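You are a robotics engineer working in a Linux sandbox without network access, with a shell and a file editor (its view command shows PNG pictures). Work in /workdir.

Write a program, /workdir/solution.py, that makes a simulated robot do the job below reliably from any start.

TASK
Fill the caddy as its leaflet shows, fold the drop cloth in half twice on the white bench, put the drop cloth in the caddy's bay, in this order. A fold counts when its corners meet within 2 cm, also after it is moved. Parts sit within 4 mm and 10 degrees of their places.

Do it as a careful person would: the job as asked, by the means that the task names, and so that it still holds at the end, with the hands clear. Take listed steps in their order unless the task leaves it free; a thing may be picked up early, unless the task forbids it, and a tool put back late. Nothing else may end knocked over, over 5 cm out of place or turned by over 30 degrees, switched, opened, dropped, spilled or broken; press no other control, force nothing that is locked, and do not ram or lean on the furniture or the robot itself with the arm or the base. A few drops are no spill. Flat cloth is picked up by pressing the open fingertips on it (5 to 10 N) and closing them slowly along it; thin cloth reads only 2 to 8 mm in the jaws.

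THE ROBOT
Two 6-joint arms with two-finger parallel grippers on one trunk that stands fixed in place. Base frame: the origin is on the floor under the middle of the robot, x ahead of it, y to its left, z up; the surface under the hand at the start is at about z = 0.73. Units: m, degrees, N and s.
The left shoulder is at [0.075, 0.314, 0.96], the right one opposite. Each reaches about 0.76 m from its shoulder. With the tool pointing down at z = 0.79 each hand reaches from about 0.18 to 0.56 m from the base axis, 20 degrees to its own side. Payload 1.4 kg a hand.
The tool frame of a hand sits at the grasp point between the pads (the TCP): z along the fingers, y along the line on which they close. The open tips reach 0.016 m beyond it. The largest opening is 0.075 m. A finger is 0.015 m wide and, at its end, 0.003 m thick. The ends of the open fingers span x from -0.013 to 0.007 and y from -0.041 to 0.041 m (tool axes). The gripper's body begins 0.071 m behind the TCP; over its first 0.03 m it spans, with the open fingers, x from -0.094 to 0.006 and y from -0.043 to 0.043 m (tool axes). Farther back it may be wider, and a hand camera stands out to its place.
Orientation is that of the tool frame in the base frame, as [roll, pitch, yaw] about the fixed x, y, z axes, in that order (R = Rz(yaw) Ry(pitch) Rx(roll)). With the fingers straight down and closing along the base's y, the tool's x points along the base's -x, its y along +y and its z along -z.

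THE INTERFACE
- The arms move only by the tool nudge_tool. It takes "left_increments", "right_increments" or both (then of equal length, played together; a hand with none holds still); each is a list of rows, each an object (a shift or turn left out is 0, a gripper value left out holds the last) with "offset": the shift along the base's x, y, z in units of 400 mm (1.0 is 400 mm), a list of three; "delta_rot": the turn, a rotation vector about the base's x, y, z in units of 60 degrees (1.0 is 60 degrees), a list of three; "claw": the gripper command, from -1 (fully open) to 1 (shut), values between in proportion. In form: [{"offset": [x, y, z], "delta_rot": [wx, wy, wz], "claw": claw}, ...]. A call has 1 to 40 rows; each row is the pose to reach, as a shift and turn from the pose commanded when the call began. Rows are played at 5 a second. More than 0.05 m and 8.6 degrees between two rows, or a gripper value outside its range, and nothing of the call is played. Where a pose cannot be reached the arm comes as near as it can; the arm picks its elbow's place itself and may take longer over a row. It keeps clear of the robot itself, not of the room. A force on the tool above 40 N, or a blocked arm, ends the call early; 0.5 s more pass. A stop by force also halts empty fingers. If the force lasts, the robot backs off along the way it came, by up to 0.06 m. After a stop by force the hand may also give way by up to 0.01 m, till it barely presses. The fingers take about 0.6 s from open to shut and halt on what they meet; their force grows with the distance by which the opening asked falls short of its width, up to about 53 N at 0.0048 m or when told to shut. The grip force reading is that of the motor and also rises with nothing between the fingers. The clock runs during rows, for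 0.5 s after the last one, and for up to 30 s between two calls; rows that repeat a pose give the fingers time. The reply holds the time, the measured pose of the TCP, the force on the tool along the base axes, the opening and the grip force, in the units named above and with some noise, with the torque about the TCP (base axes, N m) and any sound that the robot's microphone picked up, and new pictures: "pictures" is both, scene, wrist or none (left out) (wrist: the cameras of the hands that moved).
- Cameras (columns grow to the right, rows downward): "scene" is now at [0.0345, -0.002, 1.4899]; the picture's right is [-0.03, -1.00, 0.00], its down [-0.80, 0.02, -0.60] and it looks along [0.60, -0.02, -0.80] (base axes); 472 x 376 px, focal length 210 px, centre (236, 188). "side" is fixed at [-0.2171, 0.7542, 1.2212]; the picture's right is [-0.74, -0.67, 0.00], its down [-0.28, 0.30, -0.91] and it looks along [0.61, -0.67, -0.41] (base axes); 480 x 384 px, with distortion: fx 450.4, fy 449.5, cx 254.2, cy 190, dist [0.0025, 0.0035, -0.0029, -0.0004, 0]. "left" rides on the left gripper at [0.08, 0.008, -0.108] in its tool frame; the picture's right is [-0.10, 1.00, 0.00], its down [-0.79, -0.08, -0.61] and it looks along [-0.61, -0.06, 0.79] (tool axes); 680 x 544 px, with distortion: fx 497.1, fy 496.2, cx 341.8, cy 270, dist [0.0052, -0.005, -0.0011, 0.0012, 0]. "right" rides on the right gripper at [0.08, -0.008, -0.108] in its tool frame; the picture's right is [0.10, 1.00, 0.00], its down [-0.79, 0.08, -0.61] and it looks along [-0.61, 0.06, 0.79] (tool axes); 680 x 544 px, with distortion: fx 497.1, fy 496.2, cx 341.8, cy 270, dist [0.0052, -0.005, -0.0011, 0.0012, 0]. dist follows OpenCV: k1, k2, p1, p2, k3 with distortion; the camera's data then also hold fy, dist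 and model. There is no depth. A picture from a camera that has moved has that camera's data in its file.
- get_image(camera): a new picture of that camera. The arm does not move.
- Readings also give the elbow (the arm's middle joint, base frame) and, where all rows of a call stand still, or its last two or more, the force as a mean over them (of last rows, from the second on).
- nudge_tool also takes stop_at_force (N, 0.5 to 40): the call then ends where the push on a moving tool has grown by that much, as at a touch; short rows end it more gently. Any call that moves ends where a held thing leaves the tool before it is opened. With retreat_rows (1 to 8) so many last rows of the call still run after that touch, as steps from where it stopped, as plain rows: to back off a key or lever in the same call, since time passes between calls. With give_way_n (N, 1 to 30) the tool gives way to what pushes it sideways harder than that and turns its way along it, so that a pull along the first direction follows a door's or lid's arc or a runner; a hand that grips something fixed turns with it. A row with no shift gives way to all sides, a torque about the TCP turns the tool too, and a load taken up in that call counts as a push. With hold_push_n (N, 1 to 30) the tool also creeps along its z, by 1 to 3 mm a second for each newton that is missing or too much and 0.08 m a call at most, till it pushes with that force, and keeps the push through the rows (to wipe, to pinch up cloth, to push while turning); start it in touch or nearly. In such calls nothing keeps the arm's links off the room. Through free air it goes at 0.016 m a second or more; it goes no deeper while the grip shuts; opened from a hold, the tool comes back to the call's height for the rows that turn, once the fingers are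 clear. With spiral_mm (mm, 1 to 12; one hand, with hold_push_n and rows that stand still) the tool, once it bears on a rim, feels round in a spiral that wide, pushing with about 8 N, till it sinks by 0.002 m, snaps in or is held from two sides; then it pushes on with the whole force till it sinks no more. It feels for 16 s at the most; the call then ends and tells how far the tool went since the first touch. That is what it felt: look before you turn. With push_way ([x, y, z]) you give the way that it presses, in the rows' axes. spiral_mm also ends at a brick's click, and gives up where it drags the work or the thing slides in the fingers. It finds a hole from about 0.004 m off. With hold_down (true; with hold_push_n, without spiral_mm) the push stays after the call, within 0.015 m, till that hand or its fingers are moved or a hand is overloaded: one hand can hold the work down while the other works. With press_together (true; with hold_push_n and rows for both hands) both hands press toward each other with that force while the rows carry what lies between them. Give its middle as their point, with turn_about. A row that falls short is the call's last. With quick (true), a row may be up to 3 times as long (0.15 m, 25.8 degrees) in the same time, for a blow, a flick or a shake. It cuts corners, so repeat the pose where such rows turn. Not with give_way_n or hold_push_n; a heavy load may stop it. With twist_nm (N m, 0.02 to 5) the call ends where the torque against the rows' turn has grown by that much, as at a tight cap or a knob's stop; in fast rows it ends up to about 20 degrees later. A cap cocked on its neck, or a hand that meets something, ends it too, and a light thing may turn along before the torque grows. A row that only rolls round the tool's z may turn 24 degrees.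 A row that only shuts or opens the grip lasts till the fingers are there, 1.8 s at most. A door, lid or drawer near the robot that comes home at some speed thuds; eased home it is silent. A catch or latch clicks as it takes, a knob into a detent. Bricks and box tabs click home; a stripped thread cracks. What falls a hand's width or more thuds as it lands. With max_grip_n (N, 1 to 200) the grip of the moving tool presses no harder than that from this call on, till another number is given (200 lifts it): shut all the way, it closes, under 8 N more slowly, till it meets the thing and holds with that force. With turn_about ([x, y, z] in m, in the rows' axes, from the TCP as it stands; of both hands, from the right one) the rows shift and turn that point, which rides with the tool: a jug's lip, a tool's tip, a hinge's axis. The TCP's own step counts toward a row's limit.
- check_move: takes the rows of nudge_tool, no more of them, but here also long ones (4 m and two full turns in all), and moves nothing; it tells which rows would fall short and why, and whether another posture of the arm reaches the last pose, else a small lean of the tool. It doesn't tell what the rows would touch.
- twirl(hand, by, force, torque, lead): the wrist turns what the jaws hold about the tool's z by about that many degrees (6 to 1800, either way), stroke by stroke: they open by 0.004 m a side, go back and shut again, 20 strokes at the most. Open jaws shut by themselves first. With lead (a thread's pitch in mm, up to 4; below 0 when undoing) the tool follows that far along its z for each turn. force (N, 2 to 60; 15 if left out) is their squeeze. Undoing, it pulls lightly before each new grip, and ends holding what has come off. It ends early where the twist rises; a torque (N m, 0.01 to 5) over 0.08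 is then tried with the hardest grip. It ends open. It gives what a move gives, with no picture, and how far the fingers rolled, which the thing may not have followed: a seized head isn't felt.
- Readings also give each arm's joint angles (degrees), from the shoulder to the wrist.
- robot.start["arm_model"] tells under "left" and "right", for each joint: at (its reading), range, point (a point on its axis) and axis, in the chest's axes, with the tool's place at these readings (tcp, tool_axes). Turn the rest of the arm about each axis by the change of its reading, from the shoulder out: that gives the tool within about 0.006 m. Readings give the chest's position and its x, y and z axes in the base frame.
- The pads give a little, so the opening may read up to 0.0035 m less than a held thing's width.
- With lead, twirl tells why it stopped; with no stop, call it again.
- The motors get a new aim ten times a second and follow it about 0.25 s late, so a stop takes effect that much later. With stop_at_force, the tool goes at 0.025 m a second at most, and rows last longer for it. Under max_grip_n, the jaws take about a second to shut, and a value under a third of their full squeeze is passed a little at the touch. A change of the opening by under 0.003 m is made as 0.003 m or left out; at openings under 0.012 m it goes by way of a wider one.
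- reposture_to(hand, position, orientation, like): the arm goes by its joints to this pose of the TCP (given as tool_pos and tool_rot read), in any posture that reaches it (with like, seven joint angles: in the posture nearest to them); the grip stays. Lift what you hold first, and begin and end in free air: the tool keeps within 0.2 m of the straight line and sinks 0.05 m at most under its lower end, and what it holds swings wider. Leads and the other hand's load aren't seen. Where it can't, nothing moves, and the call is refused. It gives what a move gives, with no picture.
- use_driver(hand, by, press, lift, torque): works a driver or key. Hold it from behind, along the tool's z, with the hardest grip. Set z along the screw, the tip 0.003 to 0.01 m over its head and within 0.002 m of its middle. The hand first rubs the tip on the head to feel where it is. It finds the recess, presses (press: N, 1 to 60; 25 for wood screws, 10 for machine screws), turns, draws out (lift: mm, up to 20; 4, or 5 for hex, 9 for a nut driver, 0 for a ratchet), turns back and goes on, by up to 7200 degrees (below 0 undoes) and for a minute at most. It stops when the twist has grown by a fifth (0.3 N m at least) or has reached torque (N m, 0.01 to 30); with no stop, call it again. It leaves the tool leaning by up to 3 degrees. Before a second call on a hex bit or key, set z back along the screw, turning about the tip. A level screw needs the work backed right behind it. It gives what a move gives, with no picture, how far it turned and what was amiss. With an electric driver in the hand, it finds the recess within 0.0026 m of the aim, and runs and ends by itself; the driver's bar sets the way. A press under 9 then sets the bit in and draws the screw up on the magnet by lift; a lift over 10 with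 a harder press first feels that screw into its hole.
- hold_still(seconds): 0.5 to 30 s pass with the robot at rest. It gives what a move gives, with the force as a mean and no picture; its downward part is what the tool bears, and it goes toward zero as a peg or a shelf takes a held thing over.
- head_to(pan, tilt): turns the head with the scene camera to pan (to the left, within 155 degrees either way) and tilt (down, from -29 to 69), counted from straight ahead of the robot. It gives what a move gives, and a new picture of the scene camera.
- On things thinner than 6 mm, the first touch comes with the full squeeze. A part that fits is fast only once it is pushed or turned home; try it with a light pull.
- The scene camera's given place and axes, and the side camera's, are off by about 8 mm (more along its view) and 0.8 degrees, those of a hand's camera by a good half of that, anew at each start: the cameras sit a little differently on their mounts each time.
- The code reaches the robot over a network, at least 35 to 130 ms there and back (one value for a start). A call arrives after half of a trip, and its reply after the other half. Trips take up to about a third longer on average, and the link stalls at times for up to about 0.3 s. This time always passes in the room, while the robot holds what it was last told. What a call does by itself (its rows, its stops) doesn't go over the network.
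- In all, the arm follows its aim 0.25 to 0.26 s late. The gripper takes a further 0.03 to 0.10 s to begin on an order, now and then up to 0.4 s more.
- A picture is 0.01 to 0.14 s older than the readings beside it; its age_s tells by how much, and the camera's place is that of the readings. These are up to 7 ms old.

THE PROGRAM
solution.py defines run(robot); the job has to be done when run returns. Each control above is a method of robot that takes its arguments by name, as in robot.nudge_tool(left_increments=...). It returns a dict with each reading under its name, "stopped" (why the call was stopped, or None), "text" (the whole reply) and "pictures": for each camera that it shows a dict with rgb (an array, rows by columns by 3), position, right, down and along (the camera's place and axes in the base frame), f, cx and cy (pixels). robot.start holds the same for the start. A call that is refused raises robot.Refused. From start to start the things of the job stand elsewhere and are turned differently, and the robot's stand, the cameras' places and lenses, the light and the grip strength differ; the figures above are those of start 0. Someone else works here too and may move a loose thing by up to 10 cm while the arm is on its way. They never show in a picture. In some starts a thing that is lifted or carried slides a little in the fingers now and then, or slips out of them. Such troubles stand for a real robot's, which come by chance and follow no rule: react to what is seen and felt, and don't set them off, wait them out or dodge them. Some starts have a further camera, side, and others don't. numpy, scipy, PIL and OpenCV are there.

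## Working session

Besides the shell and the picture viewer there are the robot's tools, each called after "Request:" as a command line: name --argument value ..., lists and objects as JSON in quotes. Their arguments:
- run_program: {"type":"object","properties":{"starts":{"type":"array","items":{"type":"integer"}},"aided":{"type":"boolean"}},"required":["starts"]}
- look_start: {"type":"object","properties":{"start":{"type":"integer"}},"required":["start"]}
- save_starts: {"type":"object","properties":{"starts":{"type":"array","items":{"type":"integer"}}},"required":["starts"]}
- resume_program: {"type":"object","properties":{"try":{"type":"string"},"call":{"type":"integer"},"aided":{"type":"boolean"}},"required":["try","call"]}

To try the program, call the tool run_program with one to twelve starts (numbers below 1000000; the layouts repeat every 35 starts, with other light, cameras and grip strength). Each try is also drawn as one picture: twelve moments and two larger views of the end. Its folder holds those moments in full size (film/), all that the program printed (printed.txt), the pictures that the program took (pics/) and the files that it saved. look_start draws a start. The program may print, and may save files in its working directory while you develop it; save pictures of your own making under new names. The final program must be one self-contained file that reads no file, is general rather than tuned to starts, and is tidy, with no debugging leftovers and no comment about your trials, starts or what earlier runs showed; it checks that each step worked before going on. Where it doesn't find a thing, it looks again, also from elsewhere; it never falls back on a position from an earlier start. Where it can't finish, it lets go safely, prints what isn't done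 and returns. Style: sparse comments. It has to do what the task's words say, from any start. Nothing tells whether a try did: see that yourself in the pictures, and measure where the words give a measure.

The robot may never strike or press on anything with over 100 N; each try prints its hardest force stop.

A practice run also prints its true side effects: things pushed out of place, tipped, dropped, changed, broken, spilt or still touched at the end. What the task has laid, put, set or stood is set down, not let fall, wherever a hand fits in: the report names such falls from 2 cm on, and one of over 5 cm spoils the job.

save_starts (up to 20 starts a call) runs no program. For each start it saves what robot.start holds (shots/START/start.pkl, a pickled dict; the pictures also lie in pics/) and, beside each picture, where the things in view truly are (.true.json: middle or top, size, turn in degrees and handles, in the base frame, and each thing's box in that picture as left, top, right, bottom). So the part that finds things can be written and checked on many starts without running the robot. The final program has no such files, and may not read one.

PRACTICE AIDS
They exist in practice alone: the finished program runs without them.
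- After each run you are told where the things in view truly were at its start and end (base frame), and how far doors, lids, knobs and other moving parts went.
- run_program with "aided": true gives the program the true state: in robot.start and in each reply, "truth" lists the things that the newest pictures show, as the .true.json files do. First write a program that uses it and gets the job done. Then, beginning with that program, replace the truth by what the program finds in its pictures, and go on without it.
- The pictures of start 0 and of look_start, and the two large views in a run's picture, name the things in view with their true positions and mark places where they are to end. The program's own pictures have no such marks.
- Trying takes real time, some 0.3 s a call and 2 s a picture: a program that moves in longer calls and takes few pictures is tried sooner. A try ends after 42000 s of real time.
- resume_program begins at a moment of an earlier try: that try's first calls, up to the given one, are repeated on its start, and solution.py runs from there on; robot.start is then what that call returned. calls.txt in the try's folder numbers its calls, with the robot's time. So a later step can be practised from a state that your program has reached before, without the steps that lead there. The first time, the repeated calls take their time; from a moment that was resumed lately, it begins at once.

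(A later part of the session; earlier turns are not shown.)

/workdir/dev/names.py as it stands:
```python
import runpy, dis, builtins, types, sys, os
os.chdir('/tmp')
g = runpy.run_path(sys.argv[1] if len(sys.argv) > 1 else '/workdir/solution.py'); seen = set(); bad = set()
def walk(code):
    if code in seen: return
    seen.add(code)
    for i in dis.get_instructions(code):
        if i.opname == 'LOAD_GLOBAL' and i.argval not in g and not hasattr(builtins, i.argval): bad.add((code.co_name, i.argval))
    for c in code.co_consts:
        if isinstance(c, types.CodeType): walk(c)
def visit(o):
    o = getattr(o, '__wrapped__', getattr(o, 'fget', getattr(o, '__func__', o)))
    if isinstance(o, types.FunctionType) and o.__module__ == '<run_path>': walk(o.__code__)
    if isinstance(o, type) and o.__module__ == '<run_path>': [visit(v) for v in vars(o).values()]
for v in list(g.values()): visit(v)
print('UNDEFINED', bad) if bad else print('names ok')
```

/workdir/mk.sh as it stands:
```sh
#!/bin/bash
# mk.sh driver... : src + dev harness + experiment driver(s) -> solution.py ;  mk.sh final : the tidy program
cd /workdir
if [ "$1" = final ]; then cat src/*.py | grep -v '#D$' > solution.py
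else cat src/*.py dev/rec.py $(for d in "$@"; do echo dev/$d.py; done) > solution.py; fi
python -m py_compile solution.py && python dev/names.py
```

```bash
cd /workdir && ./mk.sh report z1 && pkill -f dry3; free -m; df -h /workdir | tail -1
```

```text
names ok
               total        used        free      shared  buff/cache   available
Mem:            3984         408        3079          13         756        3576
Swap:              0           0           0
/dev/vda        252G   17G   65G  21% /
```

Request:
run_program --starts '[1,2,3,5,7,8,12,13,15,19,18]' --aided true

```text
start 1: the program ran to its end; ended at 1154 s after 460 calls; force stops 0; side effects: none; picture: runs/036_start1/film.png
truly, at the start (base frame, m): paint caddy middle [0.388, -0.405, 0.748], turned -81.0 degrees; red paint pot middle [0.282, 0.275, 0.764], turned -7.0 degrees; yellow paint pot middle [0.55, 0.272, 0.745], turned 87.0 degrees; green paint pot middle [0.23, 0.196, 0.764], turned 110.0 degrees; blue paint pot middle [0.359, 0.35, 0.752], turned -53.0 degrees; black paint pot middle [0.302, 0.342, 0.752], turned 129.0 degrees; stencil brush middle [0.475, 0.298, 0.791], turned -90.0 degrees; stencil brush middle [0.475, 0.246, 0.791], turned -90.0 degrees; stencil brush middle [0.475, 0.194, 0.791], turned -90.0 degrees; drop cloth middle [0.395, -0.02, 0.731], its own corners [[0.195, 0.127, 0.731], [0.197, -0.168, 0.731], [0.593, -0.166, 0.731], [0.593, 0.125, 0.731]], 99% lying open; white bench top [0.495, -0.27, 0.73], turned -90.0 degrees; caddy's bay top [0.442, -0.397, 0.736], turned -81.0 degrees; brown project board middle [0.37, 0.245, 0.745], turned -90.0 degrees; paint caddy leaflet middle [0.714, -0.039, 0.863], turned -90.0 degrees
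truly, at the end (base frame, m): paint caddy middle [0.388, -0.405, 0.748], turned -81.0 degrees; red paint pot middle [0.27, -0.347, 0.758], turned -113.0 degrees; yellow paint pot middle [0.279, -0.398, 0.758], turned 162.0 degrees; green paint pot middle [0.286, -0.452, 0.758], turned 1.0 degrees; blue paint pot middle [0.219, -0.355, 0.758], turned 85.0 degrees; white paint pot middle [0.227, -0.407, 0.758], turned -63.0 degrees; black paint pot middle [0.235, -0.459, 0.758], turned -100.0 degrees; stencil brush middle [0.306, -0.503, 0.785], turned 59.0 degrees; stencil brush middle [0.269, -0.508, 0.785], turned -175.0 degrees; stencil brush middle [0.231, -0.514, 0.785], turned 178.0 degrees; drop cloth middle [0.48, -0.431, 0.754], its own corners [[0.505, -0.325, 0.737], [0.505, -0.32, 0.743], [0.499, -0.315, 0.742], [0.499, -0.321, 0.738]], 23% lying open; white bench top [0.495, -0.27, 0.73], turned -90.0 degrees; caddy's bay top [0.442, -0.397, 0.736], turned -81.0 degrees

start 2: the program ran to its end; ended at 1044 s after 414 calls; force stops 0; side effects: none; picture: runs/036_start2/film.png
truly, at the start (base frame, m): paint caddy middle [0.532, -0.352, 0.748], turned -73.0 degrees; red paint pot middle [0.638, 0.333, 0.745], turned 95.0 degrees; yellow paint pot middle [0.51, 0.31, 0.764], turned 71.0 degrees; green paint pot middle [0.354, 0.388, 0.745], turned 7.0 degrees; blue paint pot middle [0.295, 0.261, 0.752], turned -104.0 degrees; white paint pot middle [0.542, 0.205, 0.752], turned -159.0 degrees; black paint pot middle [0.552, 0.422, 0.752], turned 22.0 degrees; stencil brush middle [0.557, 0.351, 0.791], turned -84.0 degrees; stencil brush middle [0.563, 0.3, 0.791], turned -84.0 degrees; stencil brush middle [0.568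, 0.248, 0.791], turned -84.0 degrees; drop cloth middle [0.445, 0.03, 0.731], its own corners [[0.245, 0.177, 0.731], [0.247, -0.118, 0.731], [0.643, -0.116, 0.731], [0.643, 0.175, 0.731]], 99% lying open; white bench top [0.545, -0.22, 0.73], turned -90.0 degrees; caddy's bay top [0.585, -0.336, 0.736], turned -73.0 degrees; brown project board middle [0.459, 0.288, 0.745], turned -84.0 degrees
truly, at the end (base frame, m): paint caddy middle [0.532, -0.352, 0.748], turned -73.0 degrees; red paint pot middle [0.408, -0.312, 0.758], turned 112.0 degrees; yellow paint pot middle [0.423, -0.363, 0.758], turned -39.0 degrees; green paint pot middle [0.44, -0.413, 0.758], turned 71.0 degrees; blue paint pot middle [0.358, -0.328, 0.758], turned -154.0 degrees; white paint pot middle [0.374, -0.378, 0.758], turned 58.0 degrees; black paint pot middle [0.39, -0.428, 0.758], turned -106.0 degrees; stencil brush middle [0.467, -0.46, 0.785], turned -142.0 degrees; stencil brush middle [0.431, -0.472, 0.785], turned -171.0 degrees; stencil brush middle [0.394, -0.483, 0.785], turned -164.0 degrees; drop cloth middle [0.425, -0.023, 0.733], its own corners [[0.485, 0.134, 0.732], [0.263, -0.01, 0.733], [0.256, -0.031, 0.733], [0.506, 0.126, 0.731]], 48% lying open; white bench top [0.545, -0.22, 0.73], turned -90.0 degrees; caddy's bay top [0.585, -0.336, 0.736], turned -73.0 degrees
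[3, 4] Trouble('the fingers hold only the upper layer of the cloth')

start 3: the program ran to its end; ended at 960 s after 422 calls; force stops 0; side effects: none; picture: runs/036_start3/film.png
truly, at the start (base frame, m): paint caddy middle [0.483, -0.323, 0.748], turned 82.0 degrees; red paint pot middle [0.518, 0.361, 0.752], turned 51.0 degrees; yellow paint pot middle [0.646, 0.196, 0.752], turned -145.0 degrees; green paint pot middle [0.62, 0.272, 0.752], turned 55.0 degrees; blue paint pot middle [0.488, 0.179, 0.764], turned -91.0 degrees; white paint pot middle [0.393, 0.356, 0.745], turned 176.0 degrees; black paint pot middle [0.305, 0.362, 0.752], turned -56.0 degrees; stencil brush middle [0.543, 0.273, 0.791], turned -94.0 degrees; stencil brush middle [0.539, 0.221, 0.791], turned -94.0 degrees; stencil brush middle [0.535, 0.169, 0.791], turned -94.0 degrees; drop cloth middle [0.495, -0.02, 0.731], its own corners [[0.295, 0.127, 0.731], [0.297, -0.168, 0.731], [0.693, -0.166, 0.731], [0.693, 0.125, 0.731]], 99% lying open; white bench top [0.595, -0.27, 0.73], turned -90.0 degrees; caddy's bay top [0.428, -0.316, 0.736], turned 82.0 degrees; brown project board middle [0.434, 0.229, 0.745], turned -94.0 degrees
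truly, at the end (base frame, m): paint caddy middle [0.483, -0.323, 0.748], turned 82.0 degrees; red paint pot middle [0.578, -0.412, 0.758], turned -67.0 degrees; yellow paint pot middle [0.585, -0.36, 0.758], turned 74.0 degrees; green paint pot middle [0.594, -0.308, 0.758], turned -43.0 degrees; blue paint pot middle [0.63, -0.42, 0.758], turned -120.0 degrees; white paint pot middle [0.638, -0.367, 0.758], turned 55.0 degrees; black paint pot middle [0.645, -0.316, 0.758], turned 154.0 degrees; stencil brush middle [0.588, -0.253, 0.785], turned -173.0 degrees; stencil brush middle [0.626, -0.259, 0.785], turned 166.0 degrees; stencil brush middle [0.664, -0.264, 0.785], turned 176.0 degrees; drop cloth middle [0.414, -0.283, 0.745], its own corners [[0.345, -0.374, 0.737], [0.34, -0.373, 0.742], [0.346, -0.377, 0.74], [0.351, -0.376, 0.738]], 24% lying open; white bench top [0.595, -0.27, 0.73], turned -90.0 degrees; caddy's bay top [0.428, -0.316, 0.736], turned 82.0 degrees

start 5: the program ran to its end; ended at 1012 s after 441 calls; force stops 0; side effects: none; picture: runs/036_start5/film.png
truly, at the start (base frame, m): paint caddy middle [0.509, -0.343, 0.748], turned 167.0 degrees; red paint pot middle [0.387, 0.524, 0.752], turned 116.0 degrees; yellow paint pot middle [0.31, 0.499, 0.752], turned -164.0 degrees; green paint pot middle [0.612, 0.471, 0.745], turned -72.0 degrees; blue paint pot middle [0.448, 0.435, 0.764], turned 38.0 degrees; white paint pot middle [0.331, 0.28, 0.753], turned -127.0 degrees; black paint pot middle [0.325, 0.405, 0.764], turned 84.0 degrees; stencil brush middle [0.535, 0.432, 0.791], turned -87.0 degrees; stencil brush middle [0.538, 0.38, 0.791], turned -87.0 degrees; stencil brush middle [0.541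, 0.328, 0.791], turned -87.0 degrees; drop cloth middle [0.445, 0.13, 0.731], its own corners [[0.245, 0.277, 0.731], [0.247, -0.018, 0.731], [0.643, -0.016, 0.731], [0.643, 0.275, 0.731]], 99% lying open; white bench top [0.545, -0.12, 0.73], turned -90.0 degrees; brown project board middle [0.433, 0.375, 0.745], turned -87.0 degrees
truly, at the end (base frame, m): paint caddy middle [0.509, -0.343, 0.748], turned 167.0 degrees; red paint pot middle [0.607, -0.256, 0.758], turned 26.0 degrees; yellow paint pot middle [0.556, -0.244, 0.758], turned 87.0 degrees; green paint pot middle [0.505, -0.231, 0.758], turned -92.0 degrees; blue paint pot middle [0.62, -0.205, 0.758], turned -115.0 degrees; white paint pot middle [0.568, -0.193, 0.758], turned 138.0 degrees; black paint pot middle [0.516, -0.18, 0.758], turned -25.0 degrees; stencil brush middle [0.448, -0.231, 0.785], turned -118.0 degrees; stencil brush middle [0.458, -0.194, 0.785], turned 170.0 degrees; stencil brush middle [0.465, -0.154, 0.785], turned -159.0 degrees; drop cloth middle [0.539, -0.386, 0.75], its own corners [[0.481, -0.287, 0.748], [0.479, -0.294, 0.75], [0.468, -0.297, 0.748], [0.476, -0.3, 0.742]], 20% lying open; white bench top [0.545, -0.12, 0.73], turned -90.0 degrees; caddy's bay top [0.497, -0.396, 0.736], turned 167.0 degrees

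start 7: the program ran to its end; ended at 842 s after 366 calls; force stops 0; side effects: none; picture: runs/036_start7/film.png
truly, at the start (base frame, m): paint caddy middle [0.419, -0.316, 0.748], turned -94.0 degrees; red paint pot middle [0.333, 0.286, 0.764], turned 71.0 degrees; yellow paint pot middle [0.566, 0.276, 0.752], turned 147.0 degrees; green paint pot middle [0.38, 0.372, 0.752], turned 52.0 degrees; blue paint pot middle [0.483, 0.399, 0.752], turned -45.0 degrees; white paint pot middle [0.235, 0.415, 0.752], turned -143.0 degrees; black paint pot middle [0.268, 0.224, 0.764], turned -127.0 degrees; stencil brush middle [0.469, 0.334, 0.791], turned -85.0 degrees; stencil brush middle [0.474, 0.283, 0.791], turned -85.0 degrees; stencil brush middle [0.479, 0.231, 0.791], turned -85.0 degrees; drop cloth middle [0.431, 0.046, 0.732], its own corners [[0.24, 0.199, 0.75], [0.226, -0.092, 0.731], [0.623, -0.109, 0.731], [0.635, 0.181, 0.731]], 100% lying open; white bench top [0.545, -0.22, 0.73], turned -90.0 degrees; caddy's bay top [0.474, -0.319, 0.736], turned -94.0 degrees; brown project board middle [0.369, 0.273, 0.745], turned -85.0 degrees
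truly, at the end (base frame, m): paint caddy middle [0.419, -0.316, 0.748], turned -94.0 degrees; red paint pot middle [0.318, -0.234, 0.758], turned -19.0 degrees; yellow paint pot middle [0.313, -0.287, 0.758], turned 28.0 degrees; green paint pot middle [0.31, -0.34, 0.758], turned -98.0 degrees; blue paint pot middle [0.265, -0.231, 0.758], turned 175.0 degrees; white paint pot middle [0.262, -0.282, 0.758], turned 87.0 degrees; black paint pot middle [0.259, -0.336, 0.758], turned 72.0 degrees; stencil brush middle [0.319, -0.393, 0.785], turned -157.0 degrees; stencil brush middle [0.281, -0.391, 0.785], turned 147.0 degrees; stencil brush middle [0.243, -0.389, 0.785], turned 120.0 degrees; drop cloth middle [0.4, -0.014, 0.733], its own corners [[0.441, 0.149, 0.731], [0.236, -0.024, 0.733], [0.231, -0.037, 0.732], [0.464, 0.143, 0.731]], 48% lying open; white bench top [0.545, -0.22, 0.73], turned -90.0 degrees; caddy's bay top [0.474, -0.319, 0.736], turned -94.0 degrees
[3, 4] Trouble('the fingers hold only the upper layer of the cloth')

start 8: the program ran to its end; ended at 1015 s after 375 calls; force stops 0; side effects: none; picture: runs/036_start8/film.png
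truly, at the start (base frame, m): paint caddy middle [0.437, -0.273, 0.748], turned -94.0 degrees; red paint pot middle [0.31, 0.425, 0.752], turned -180.0 degrees; yellow paint pot middle [0.407, 0.43, 0.752], turned 80.0 degrees; green paint pot middle [0.593, 0.278, 0.745], turned -83.0 degrees; blue paint pot middle [0.293, 0.256, 0.764], turned 173.0 degrees; white paint pot middle [0.55, 0.4, 0.752], turned -136.0 degrees; black paint pot middle [0.21, 0.289, 0.752], turned -1.0 degrees; stencil brush middle [0.515, 0.341, 0.791], turned -84.0 degrees; stencil brush middle [0.521, 0.29, 0.791], turned -84.0 degrees; stencil brush middle [0.526, 0.238, 0.791], turned -84.0 degrees; drop cloth middle [0.445, 0.049, 0.731], its own corners [[0.236, 0.182, 0.731], [0.257, -0.112, 0.731], [0.653, -0.083, 0.731], [0.632, 0.206, 0.731]], 100% lying open; caddy's bay top [0.492, -0.277, 0.736], turned -94.0 degrees; brown project board middle [0.416, 0.279, 0.745], turned -84.0 degrees
truly, at the end (base frame, m): paint caddy middle [0.437, -0.273, 0.748], turned -94.0 degrees; red paint pot middle [0.335, -0.19, 0.758], turned -2.0 degrees; yellow paint pot middle [0.332, -0.242, 0.758], turned -19.0 degrees; green paint pot middle [0.327, -0.294, 0.758], turned 137.0 degrees; blue paint pot middle [0.283, -0.186, 0.758], turned 71.0 degrees; white paint pot middle [0.28, -0.238, 0.758], turned -162.0 degrees; black paint pot middle [0.21, 0.289, 0.752], turned -1.0 degrees; stencil brush middle [0.515, 0.341, 0.791], turned -84.0 degrees; stencil brush middle [0.521, 0.29, 0.791], turned -84.0 degrees; stencil brush middle [0.526, 0.238, 0.791], turned -84.0 degrees; drop cloth middle [0.399, 0.001, 0.733], its own corners [[0.489, 0.141, 0.733], [0.241, 0.041,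 0.733], [0.234, 0.036, 0.732], [0.495, 0.136, 0.731]], 48% lying open; white bench top [0.545, -0.22, 0.73], turned -90.0 degrees; caddy's bay top [0.492, -0.277, 0.736], turned -94.0 degrees
FILL Trouble('not in the caddy: the black pot')
[3, 4] Trouble('the fingers hold only the upper layer of the cloth')

start 12: the program ran to its end; ended at 822 s after 355 calls; force stops 0; side effects: none; picture: runs/036_start12/film.png
truly, at the start (base frame, m): paint caddy middle [0.463, -0.342, 0.748], turned -95.0 degrees; red paint pot middle [0.3, 0.4, 0.752], turned 131.0 degrees; yellow paint pot middle [0.246, 0.281, 0.764], turned 99.0 degrees; green paint pot middle [0.268, 0.222, 0.764], turned -112.0 degrees; blue paint pot middle [0.575, 0.367, 0.752], turned 54.0 degrees; white paint pot middle [0.485, 0.413, 0.752], turned -81.0 degrees; black paint pot middle [0.553, 0.236, 0.752], turned -104.0 degrees; stencil brush middle [0.487, 0.341, 0.791], turned -87.0 degrees; stencil brush middle [0.49, 0.289, 0.791], turned -87.0 degrees; stencil brush middle [0.493, 0.237, 0.791], turned -87.0 degrees; drop cloth middle [0.445, 0.03, 0.731], its own corners [[0.245, 0.177, 0.731], [0.247, -0.118, 0.731], [0.643, -0.116, 0.731], [0.643, 0.175, 0.731]], 99% lying open; white bench top [0.545, -0.22, 0.73], turned -90.0 degrees; caddy's bay top [0.518, -0.347, 0.736], turned -95.0 degrees; brown project board middle [0.385, 0.283, 0.745], turned -87.0 degrees
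truly, at the end (base frame, m): paint caddy middle [0.463, -0.342, 0.748], turned -95.0 degrees; red paint pot middle [0.364, -0.257, 0.758], turned -65.0 degrees; yellow paint pot middle [0.359, -0.311, 0.758], turned 59.0 degrees; green paint pot middle [0.355, -0.363, 0.758], turned 138.0 degrees; blue paint pot middle [0.311, -0.253, 0.758], turned -25.0 degrees; white paint pot middle [0.306, -0.306, 0.758], turned -150.0 degrees; black paint pot middle [0.302, -0.358, 0.758], turned 109.0 degrees; stencil brush middle [0.361, -0.417, 0.785], turned -157.0 degrees; stencil brush middle [0.323, -0.414, 0.785], turned -128.0 degrees; stencil brush middle [0.285, -0.41, 0.785], turned -169.0 degrees; drop cloth middle [0.413, -0.01, 0.734], its own corners [[0.46, 0.147, 0.733], [0.25, -0.017, 0.733], [0.25, -0.019, 0.733], [0.463, 0.144, 0.731]], 47% lying open; white bench top [0.545, -0.22, 0.73], turned -90.0 degrees; caddy's bay top [0.518, -0.347, 0.736], turned -95.0 degrees
[3, 4] Trouble('the fingers hold only the upper layer of the cloth')

start 13: the program ran to its end; ended at 922 s after 387 calls; force stops 0; side effects: none; picture: runs/036_start13/film.png
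truly, at the start (base frame, m): paint caddy middle [0.467, -0.285, 0.748], turned -172.0 degrees; red paint pot middle [0.314, 0.478, 0.752], turned 119.0 degrees; yellow paint pot middle [0.387, 0.371, 0.764], turned -169.0 degrees; green paint pot middle [0.574, 0.453, 0.752], turned -55.0 degrees; blue paint pot middle [0.566, 0.374, 0.752], turned -176.0 degrees; white paint pot middle [0.475, 0.53, 0.752], turned -91.0 degrees; black paint pot middle [0.427, 0.317, 0.764], turned -116.0 degrees; stencil brush middle [0.486, 0.424, 0.791], turned -94.0 degrees; stencil brush middle [0.483, 0.372, 0.791], turned -94.0 degrees; stencil brush middle [0.479, 0.32, 0.791], turned -94.0 degrees; drop cloth middle [0.445, 0.13, 0.731], its own corners [[0.245, 0.277, 0.731], [0.247, -0.018, 0.731], [0.643, -0.016, 0.731], [0.643, 0.275, 0.731]], 99% lying open; white bench top [0.545, -0.12, 0.73], turned -90.0 degrees; caddy's bay top [0.474, -0.34, 0.736], turned -172.0 degrees; brown project board middle [0.378, 0.38, 0.745], turned -94.0 degrees
truly, at the end (base frame, m): paint caddy middle [0.467, -0.285, 0.748], turned -172.0 degrees; red paint pot middle [0.527, -0.168, 0.758], turned 40.0 degrees; yellow paint pot middle [0.475, -0.177, 0.758], turned 141.0 degrees; green paint pot middle [0.422, -0.184, 0.758], turned -96.0 degrees; blue paint pot middle [0.52, -0.118, 0.758], turned 52.0 degrees; white paint pot middle [0.469, -0.125, 0.758], turned 178.0 degrees; black paint pot middle [0.416, -0.131, 0.758], turned -176.0 degrees; stencil brush middle [0.37, -0.202, 0.785], turned 156.0 degrees; stencil brush middle [0.366, -0.166, 0.785], turned -172.0 degrees; stencil brush middle [0.36, -0.128, 0.785], turned -157.0 degrees; drop cloth middle [0.453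, -0.37, 0.748], its own corners [[0.553, -0.428, 0.737], [0.555, -0.414, 0.743], [0.558, -0.408, 0.742], [0.555, -0.414, 0.738]], 23% lying open; white bench top [0.545, -0.12, 0.73], turned -90.0 degrees; caddy's bay top [0.474, -0.34, 0.736], turned -172.0 degrees; brown project board middle [0.378, 0.379, 0.745], turned -94.0 degrees

start 15: the program ran to its end; ended at 970 s after 391 calls; force stops 0; side effects: none; picture: runs/036_start15/film.png
truly, at the start (base frame, m): paint caddy middle [0.398, -0.405, 0.748], turned 14.0 degrees; red paint pot middle [0.582, 0.341, 0.745], turned 93.0 degrees; yellow paint pot middle [0.458, 0.252, 0.764], turned 102.0 degrees; green paint pot middle [0.354, 0.42, 0.752], turned -46.0 degrees; blue paint pot middle [0.591, 0.286, 0.752], turned 74.0 degrees; white paint pot middle [0.467, 0.431, 0.752], turned -70.0 degrees; black paint pot middle [0.412, 0.223, 0.764], turned -72.0 degrees; stencil brush middle [0.497, 0.347, 0.791], turned -85.0 degrees; stencil brush middle [0.502, 0.295, 0.791], turned -85.0 degrees; stencil brush middle [0.506, 0.243, 0.791], turned -85.0 degrees; drop cloth middle [0.445, 0.03, 0.731], its own corners [[0.245, 0.177, 0.731], [0.247, -0.118, 0.731], [0.643, -0.116, 0.731], [0.643, 0.175, 0.731]], 99% lying open; white bench top [0.545, -0.22, 0.73], turned -90.0 degrees; caddy's bay top [0.385, -0.351, 0.736], turned 14.0 degrees; brown project board middle [0.397, 0.286, 0.745], turned -85.0 degrees
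truly, at the end (base frame, m): paint caddy middle [0.398, -0.405, 0.748], turned 14.0 degrees; red paint pot middle [0.349, -0.527, 0.758], turned -25.0 degrees; yellow paint pot middle [0.401, -0.514, 0.758], turned -28.0 degrees; green paint pot middle [0.453, -0.501, 0.758], turned 158.0 degrees; blue paint pot middle [0.362, -0.577, 0.758], turned -75.0 degrees; white paint pot middle [0.414, -0.564, 0.758], turned 131.0 degrees; black paint pot middle [0.465, -0.552, 0.758], turned 180.0 degrees; stencil brush middle [0.502, -0.477, 0.785], turned 76.0 degrees; stencil brush middle [0.512, -0.513, 0.785], turned 157.0 degrees; stencil brush middle [0.52, -0.55, 0.785], turned -155.0 degrees; drop cloth middle [0.407, -0.322, 0.746], its own corners [[0.297, -0.305, 0.737], [0.293, -0.302, 0.742], [0.293, -0.31, 0.742], [0.297, -0.312, 0.738]], 23% lying open; white bench top [0.545, -0.22, 0.73], turned -90.0 degrees; caddy's bay top [0.385, -0.351, 0.736], turned 14.0 degrees

start 19: the program ran to its end; ended at 1040 s after 440 calls; force stops 0; side effects: none; picture: runs/036_start19/film.png
truly, at the start (base frame, m): paint caddy middle [0.52, -0.419, 0.748], turned 162.0 degrees; red paint pot middle [0.223, 0.27, 0.752], turned 121.0 degrees; yellow paint pot middle [0.344, 0.401, 0.752], turned 54.0 degrees; green paint pot middle [0.578, 0.287, 0.752], turned -173.0 degrees; blue paint pot middle [0.567, 0.359, 0.752], turned 11.0 degrees; white paint pot middle [0.211, 0.216, 0.752], turned 163.0 degrees; black paint pot middle [0.228, 0.353, 0.745], turned -90.0 degrees; stencil brush middle [0.5, 0.352, 0.791], turned -90.0 degrees; stencil brush middle [0.5, 0.3, 0.791], turned -90.0 degrees; stencil brush middle [0.5,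 0.248, 0.791], turned -90.0 degrees; drop cloth middle [0.46, 0.03, 0.731], its own corners [[0.257, 0.173, 0.731], [0.265, -0.122, 0.731], [0.661, -0.112, 0.731], [0.655, 0.178, 0.731]], 100% lying open; white bench top [0.545, -0.22, 0.73], turned -90.0 degrees; caddy's bay top [0.503, -0.471, 0.736], turned 162.0 degrees; brown project board middle [0.395, 0.3, 0.745], turned -90.0 degrees
truly, at the end (base frame, m): paint caddy middle [0.52, -0.419, 0.748], turned 162.0 degrees; red paint pot middle [0.624, -0.339, 0.758], turned -33.0 degrees; yellow paint pot middle [0.575, -0.324, 0.758], turned -15.0 degrees; green paint pot middle [0.523, -0.308, 0.758], turned 97.0 degrees; blue paint pot middle [0.641, -0.29, 0.758], turned -108.0 degrees; white paint pot middle [0.591, -0.274, 0.758], turned 3.0 degrees; stencil brush middle [0.469, -0.303, 0.785], turned 158.0 degrees; stencil brush middle [0.48, -0.267, 0.785], turned 160.0 degrees; stencil brush middle [0.492, -0.231, 0.785], turned -160.0 degrees; drop cloth middle [0.425, -0.029, 0.734], its own corners [[0.456, 0.136, 0.732], [0.253, -0.034, 0.733], [0.265, -0.038, 0.731], [0.524, 0.107, 0.731]], 50% lying open; white bench top [0.545, -0.22, 0.73], turned -90.0 degrees; caddy's bay top [0.503, -0.471, 0.736], turned 162.0 degrees
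[3, 4] Trouble('the fingers hold only the upper layer of the cloth')

start 18: the program ran to its end; ended at 935 s after 391 calls; force stops 0; side effects: none; picture: runs/036_start18/film.png
truly, at the start (base frame, m): paint caddy middle [0.55, -0.425, 0.748], turned 172.0 degrees; red paint pot middle [0.39, 0.203, 0.752], turned -174.0 degrees; yellow paint pot middle [0.358, 0.411, 0.745], turned -4.0 degrees; green paint pot middle [0.613, 0.23, 0.752], turned 85.0 degrees; blue paint pot middle [0.571, 0.407, 0.752], turned -103.0 degrees; white paint pot middle [0.479, 0.429, 0.752], turned -103.0 degrees; black paint pot middle [0.508, 0.265, 0.764], turned 114.0 degrees; stencil brush middle [0.55, 0.352, 0.791], turned -90.0 degrees; stencil brush middle [0.55, 0.3, 0.791], turned -90.0 degrees; stencil brush middle [0.55, 0.248, 0.791], turned -90.0 degrees; drop cloth middle [0.495, 0.03, 0.731], its own corners [[0.295, 0.177, 0.731], [0.297, -0.118, 0.731], [0.693, -0.116, 0.731], [0.693, 0.175, 0.731]], 99% lying open; white bench top [0.595, -0.22, 0.73], turned -90.0 degrees; caddy's bay top [0.542, -0.479, 0.736], turned 172.0 degrees; brown project board middle [0.445, 0.3, 0.745], turned -90.0 degrees
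truly, at the end (base frame, m): paint caddy middle [0.55, -0.425, 0.748], turned 172.0 degrees; red paint pot middle [0.641, -0.33, 0.758], turned 167.0 degrees; yellow paint pot middle [0.589, -0.323, 0.758], turned 156.0 degrees; green paint pot middle [0.535, -0.314, 0.758], turned 34.0 degrees; blue paint pot middle [0.649, -0.278, 0.758], turned 111.0 degrees; white paint pot middle [0.596, -0.271, 0.758], turned 137.0 degrees; black paint pot middle [0.544, -0.262, 0.758], turned 24.0 degrees; stencil brush middle [0.481, -0.319, 0.785], turned 157.0 degrees; stencil brush middle [0.487, -0.281, 0.785], turned 170.0 degrees; stencil brush middle [0.491, -0.243, 0.785], turned -158.0 degrees; drop cloth middle [0.566, -0.458, 0.748], its own corners [[0.495, -0.364, 0.737], [0.494, -0.38, 0.743], [0.487, -0.383, 0.742], [0.486, -0.383, 0.738]], 22% lying open; white bench top [0.595, -0.22, 0.73], turned -90.0 degrees; caddy's bay top [0.542, -0.479, 0.736], turned 172.0 degrees
```

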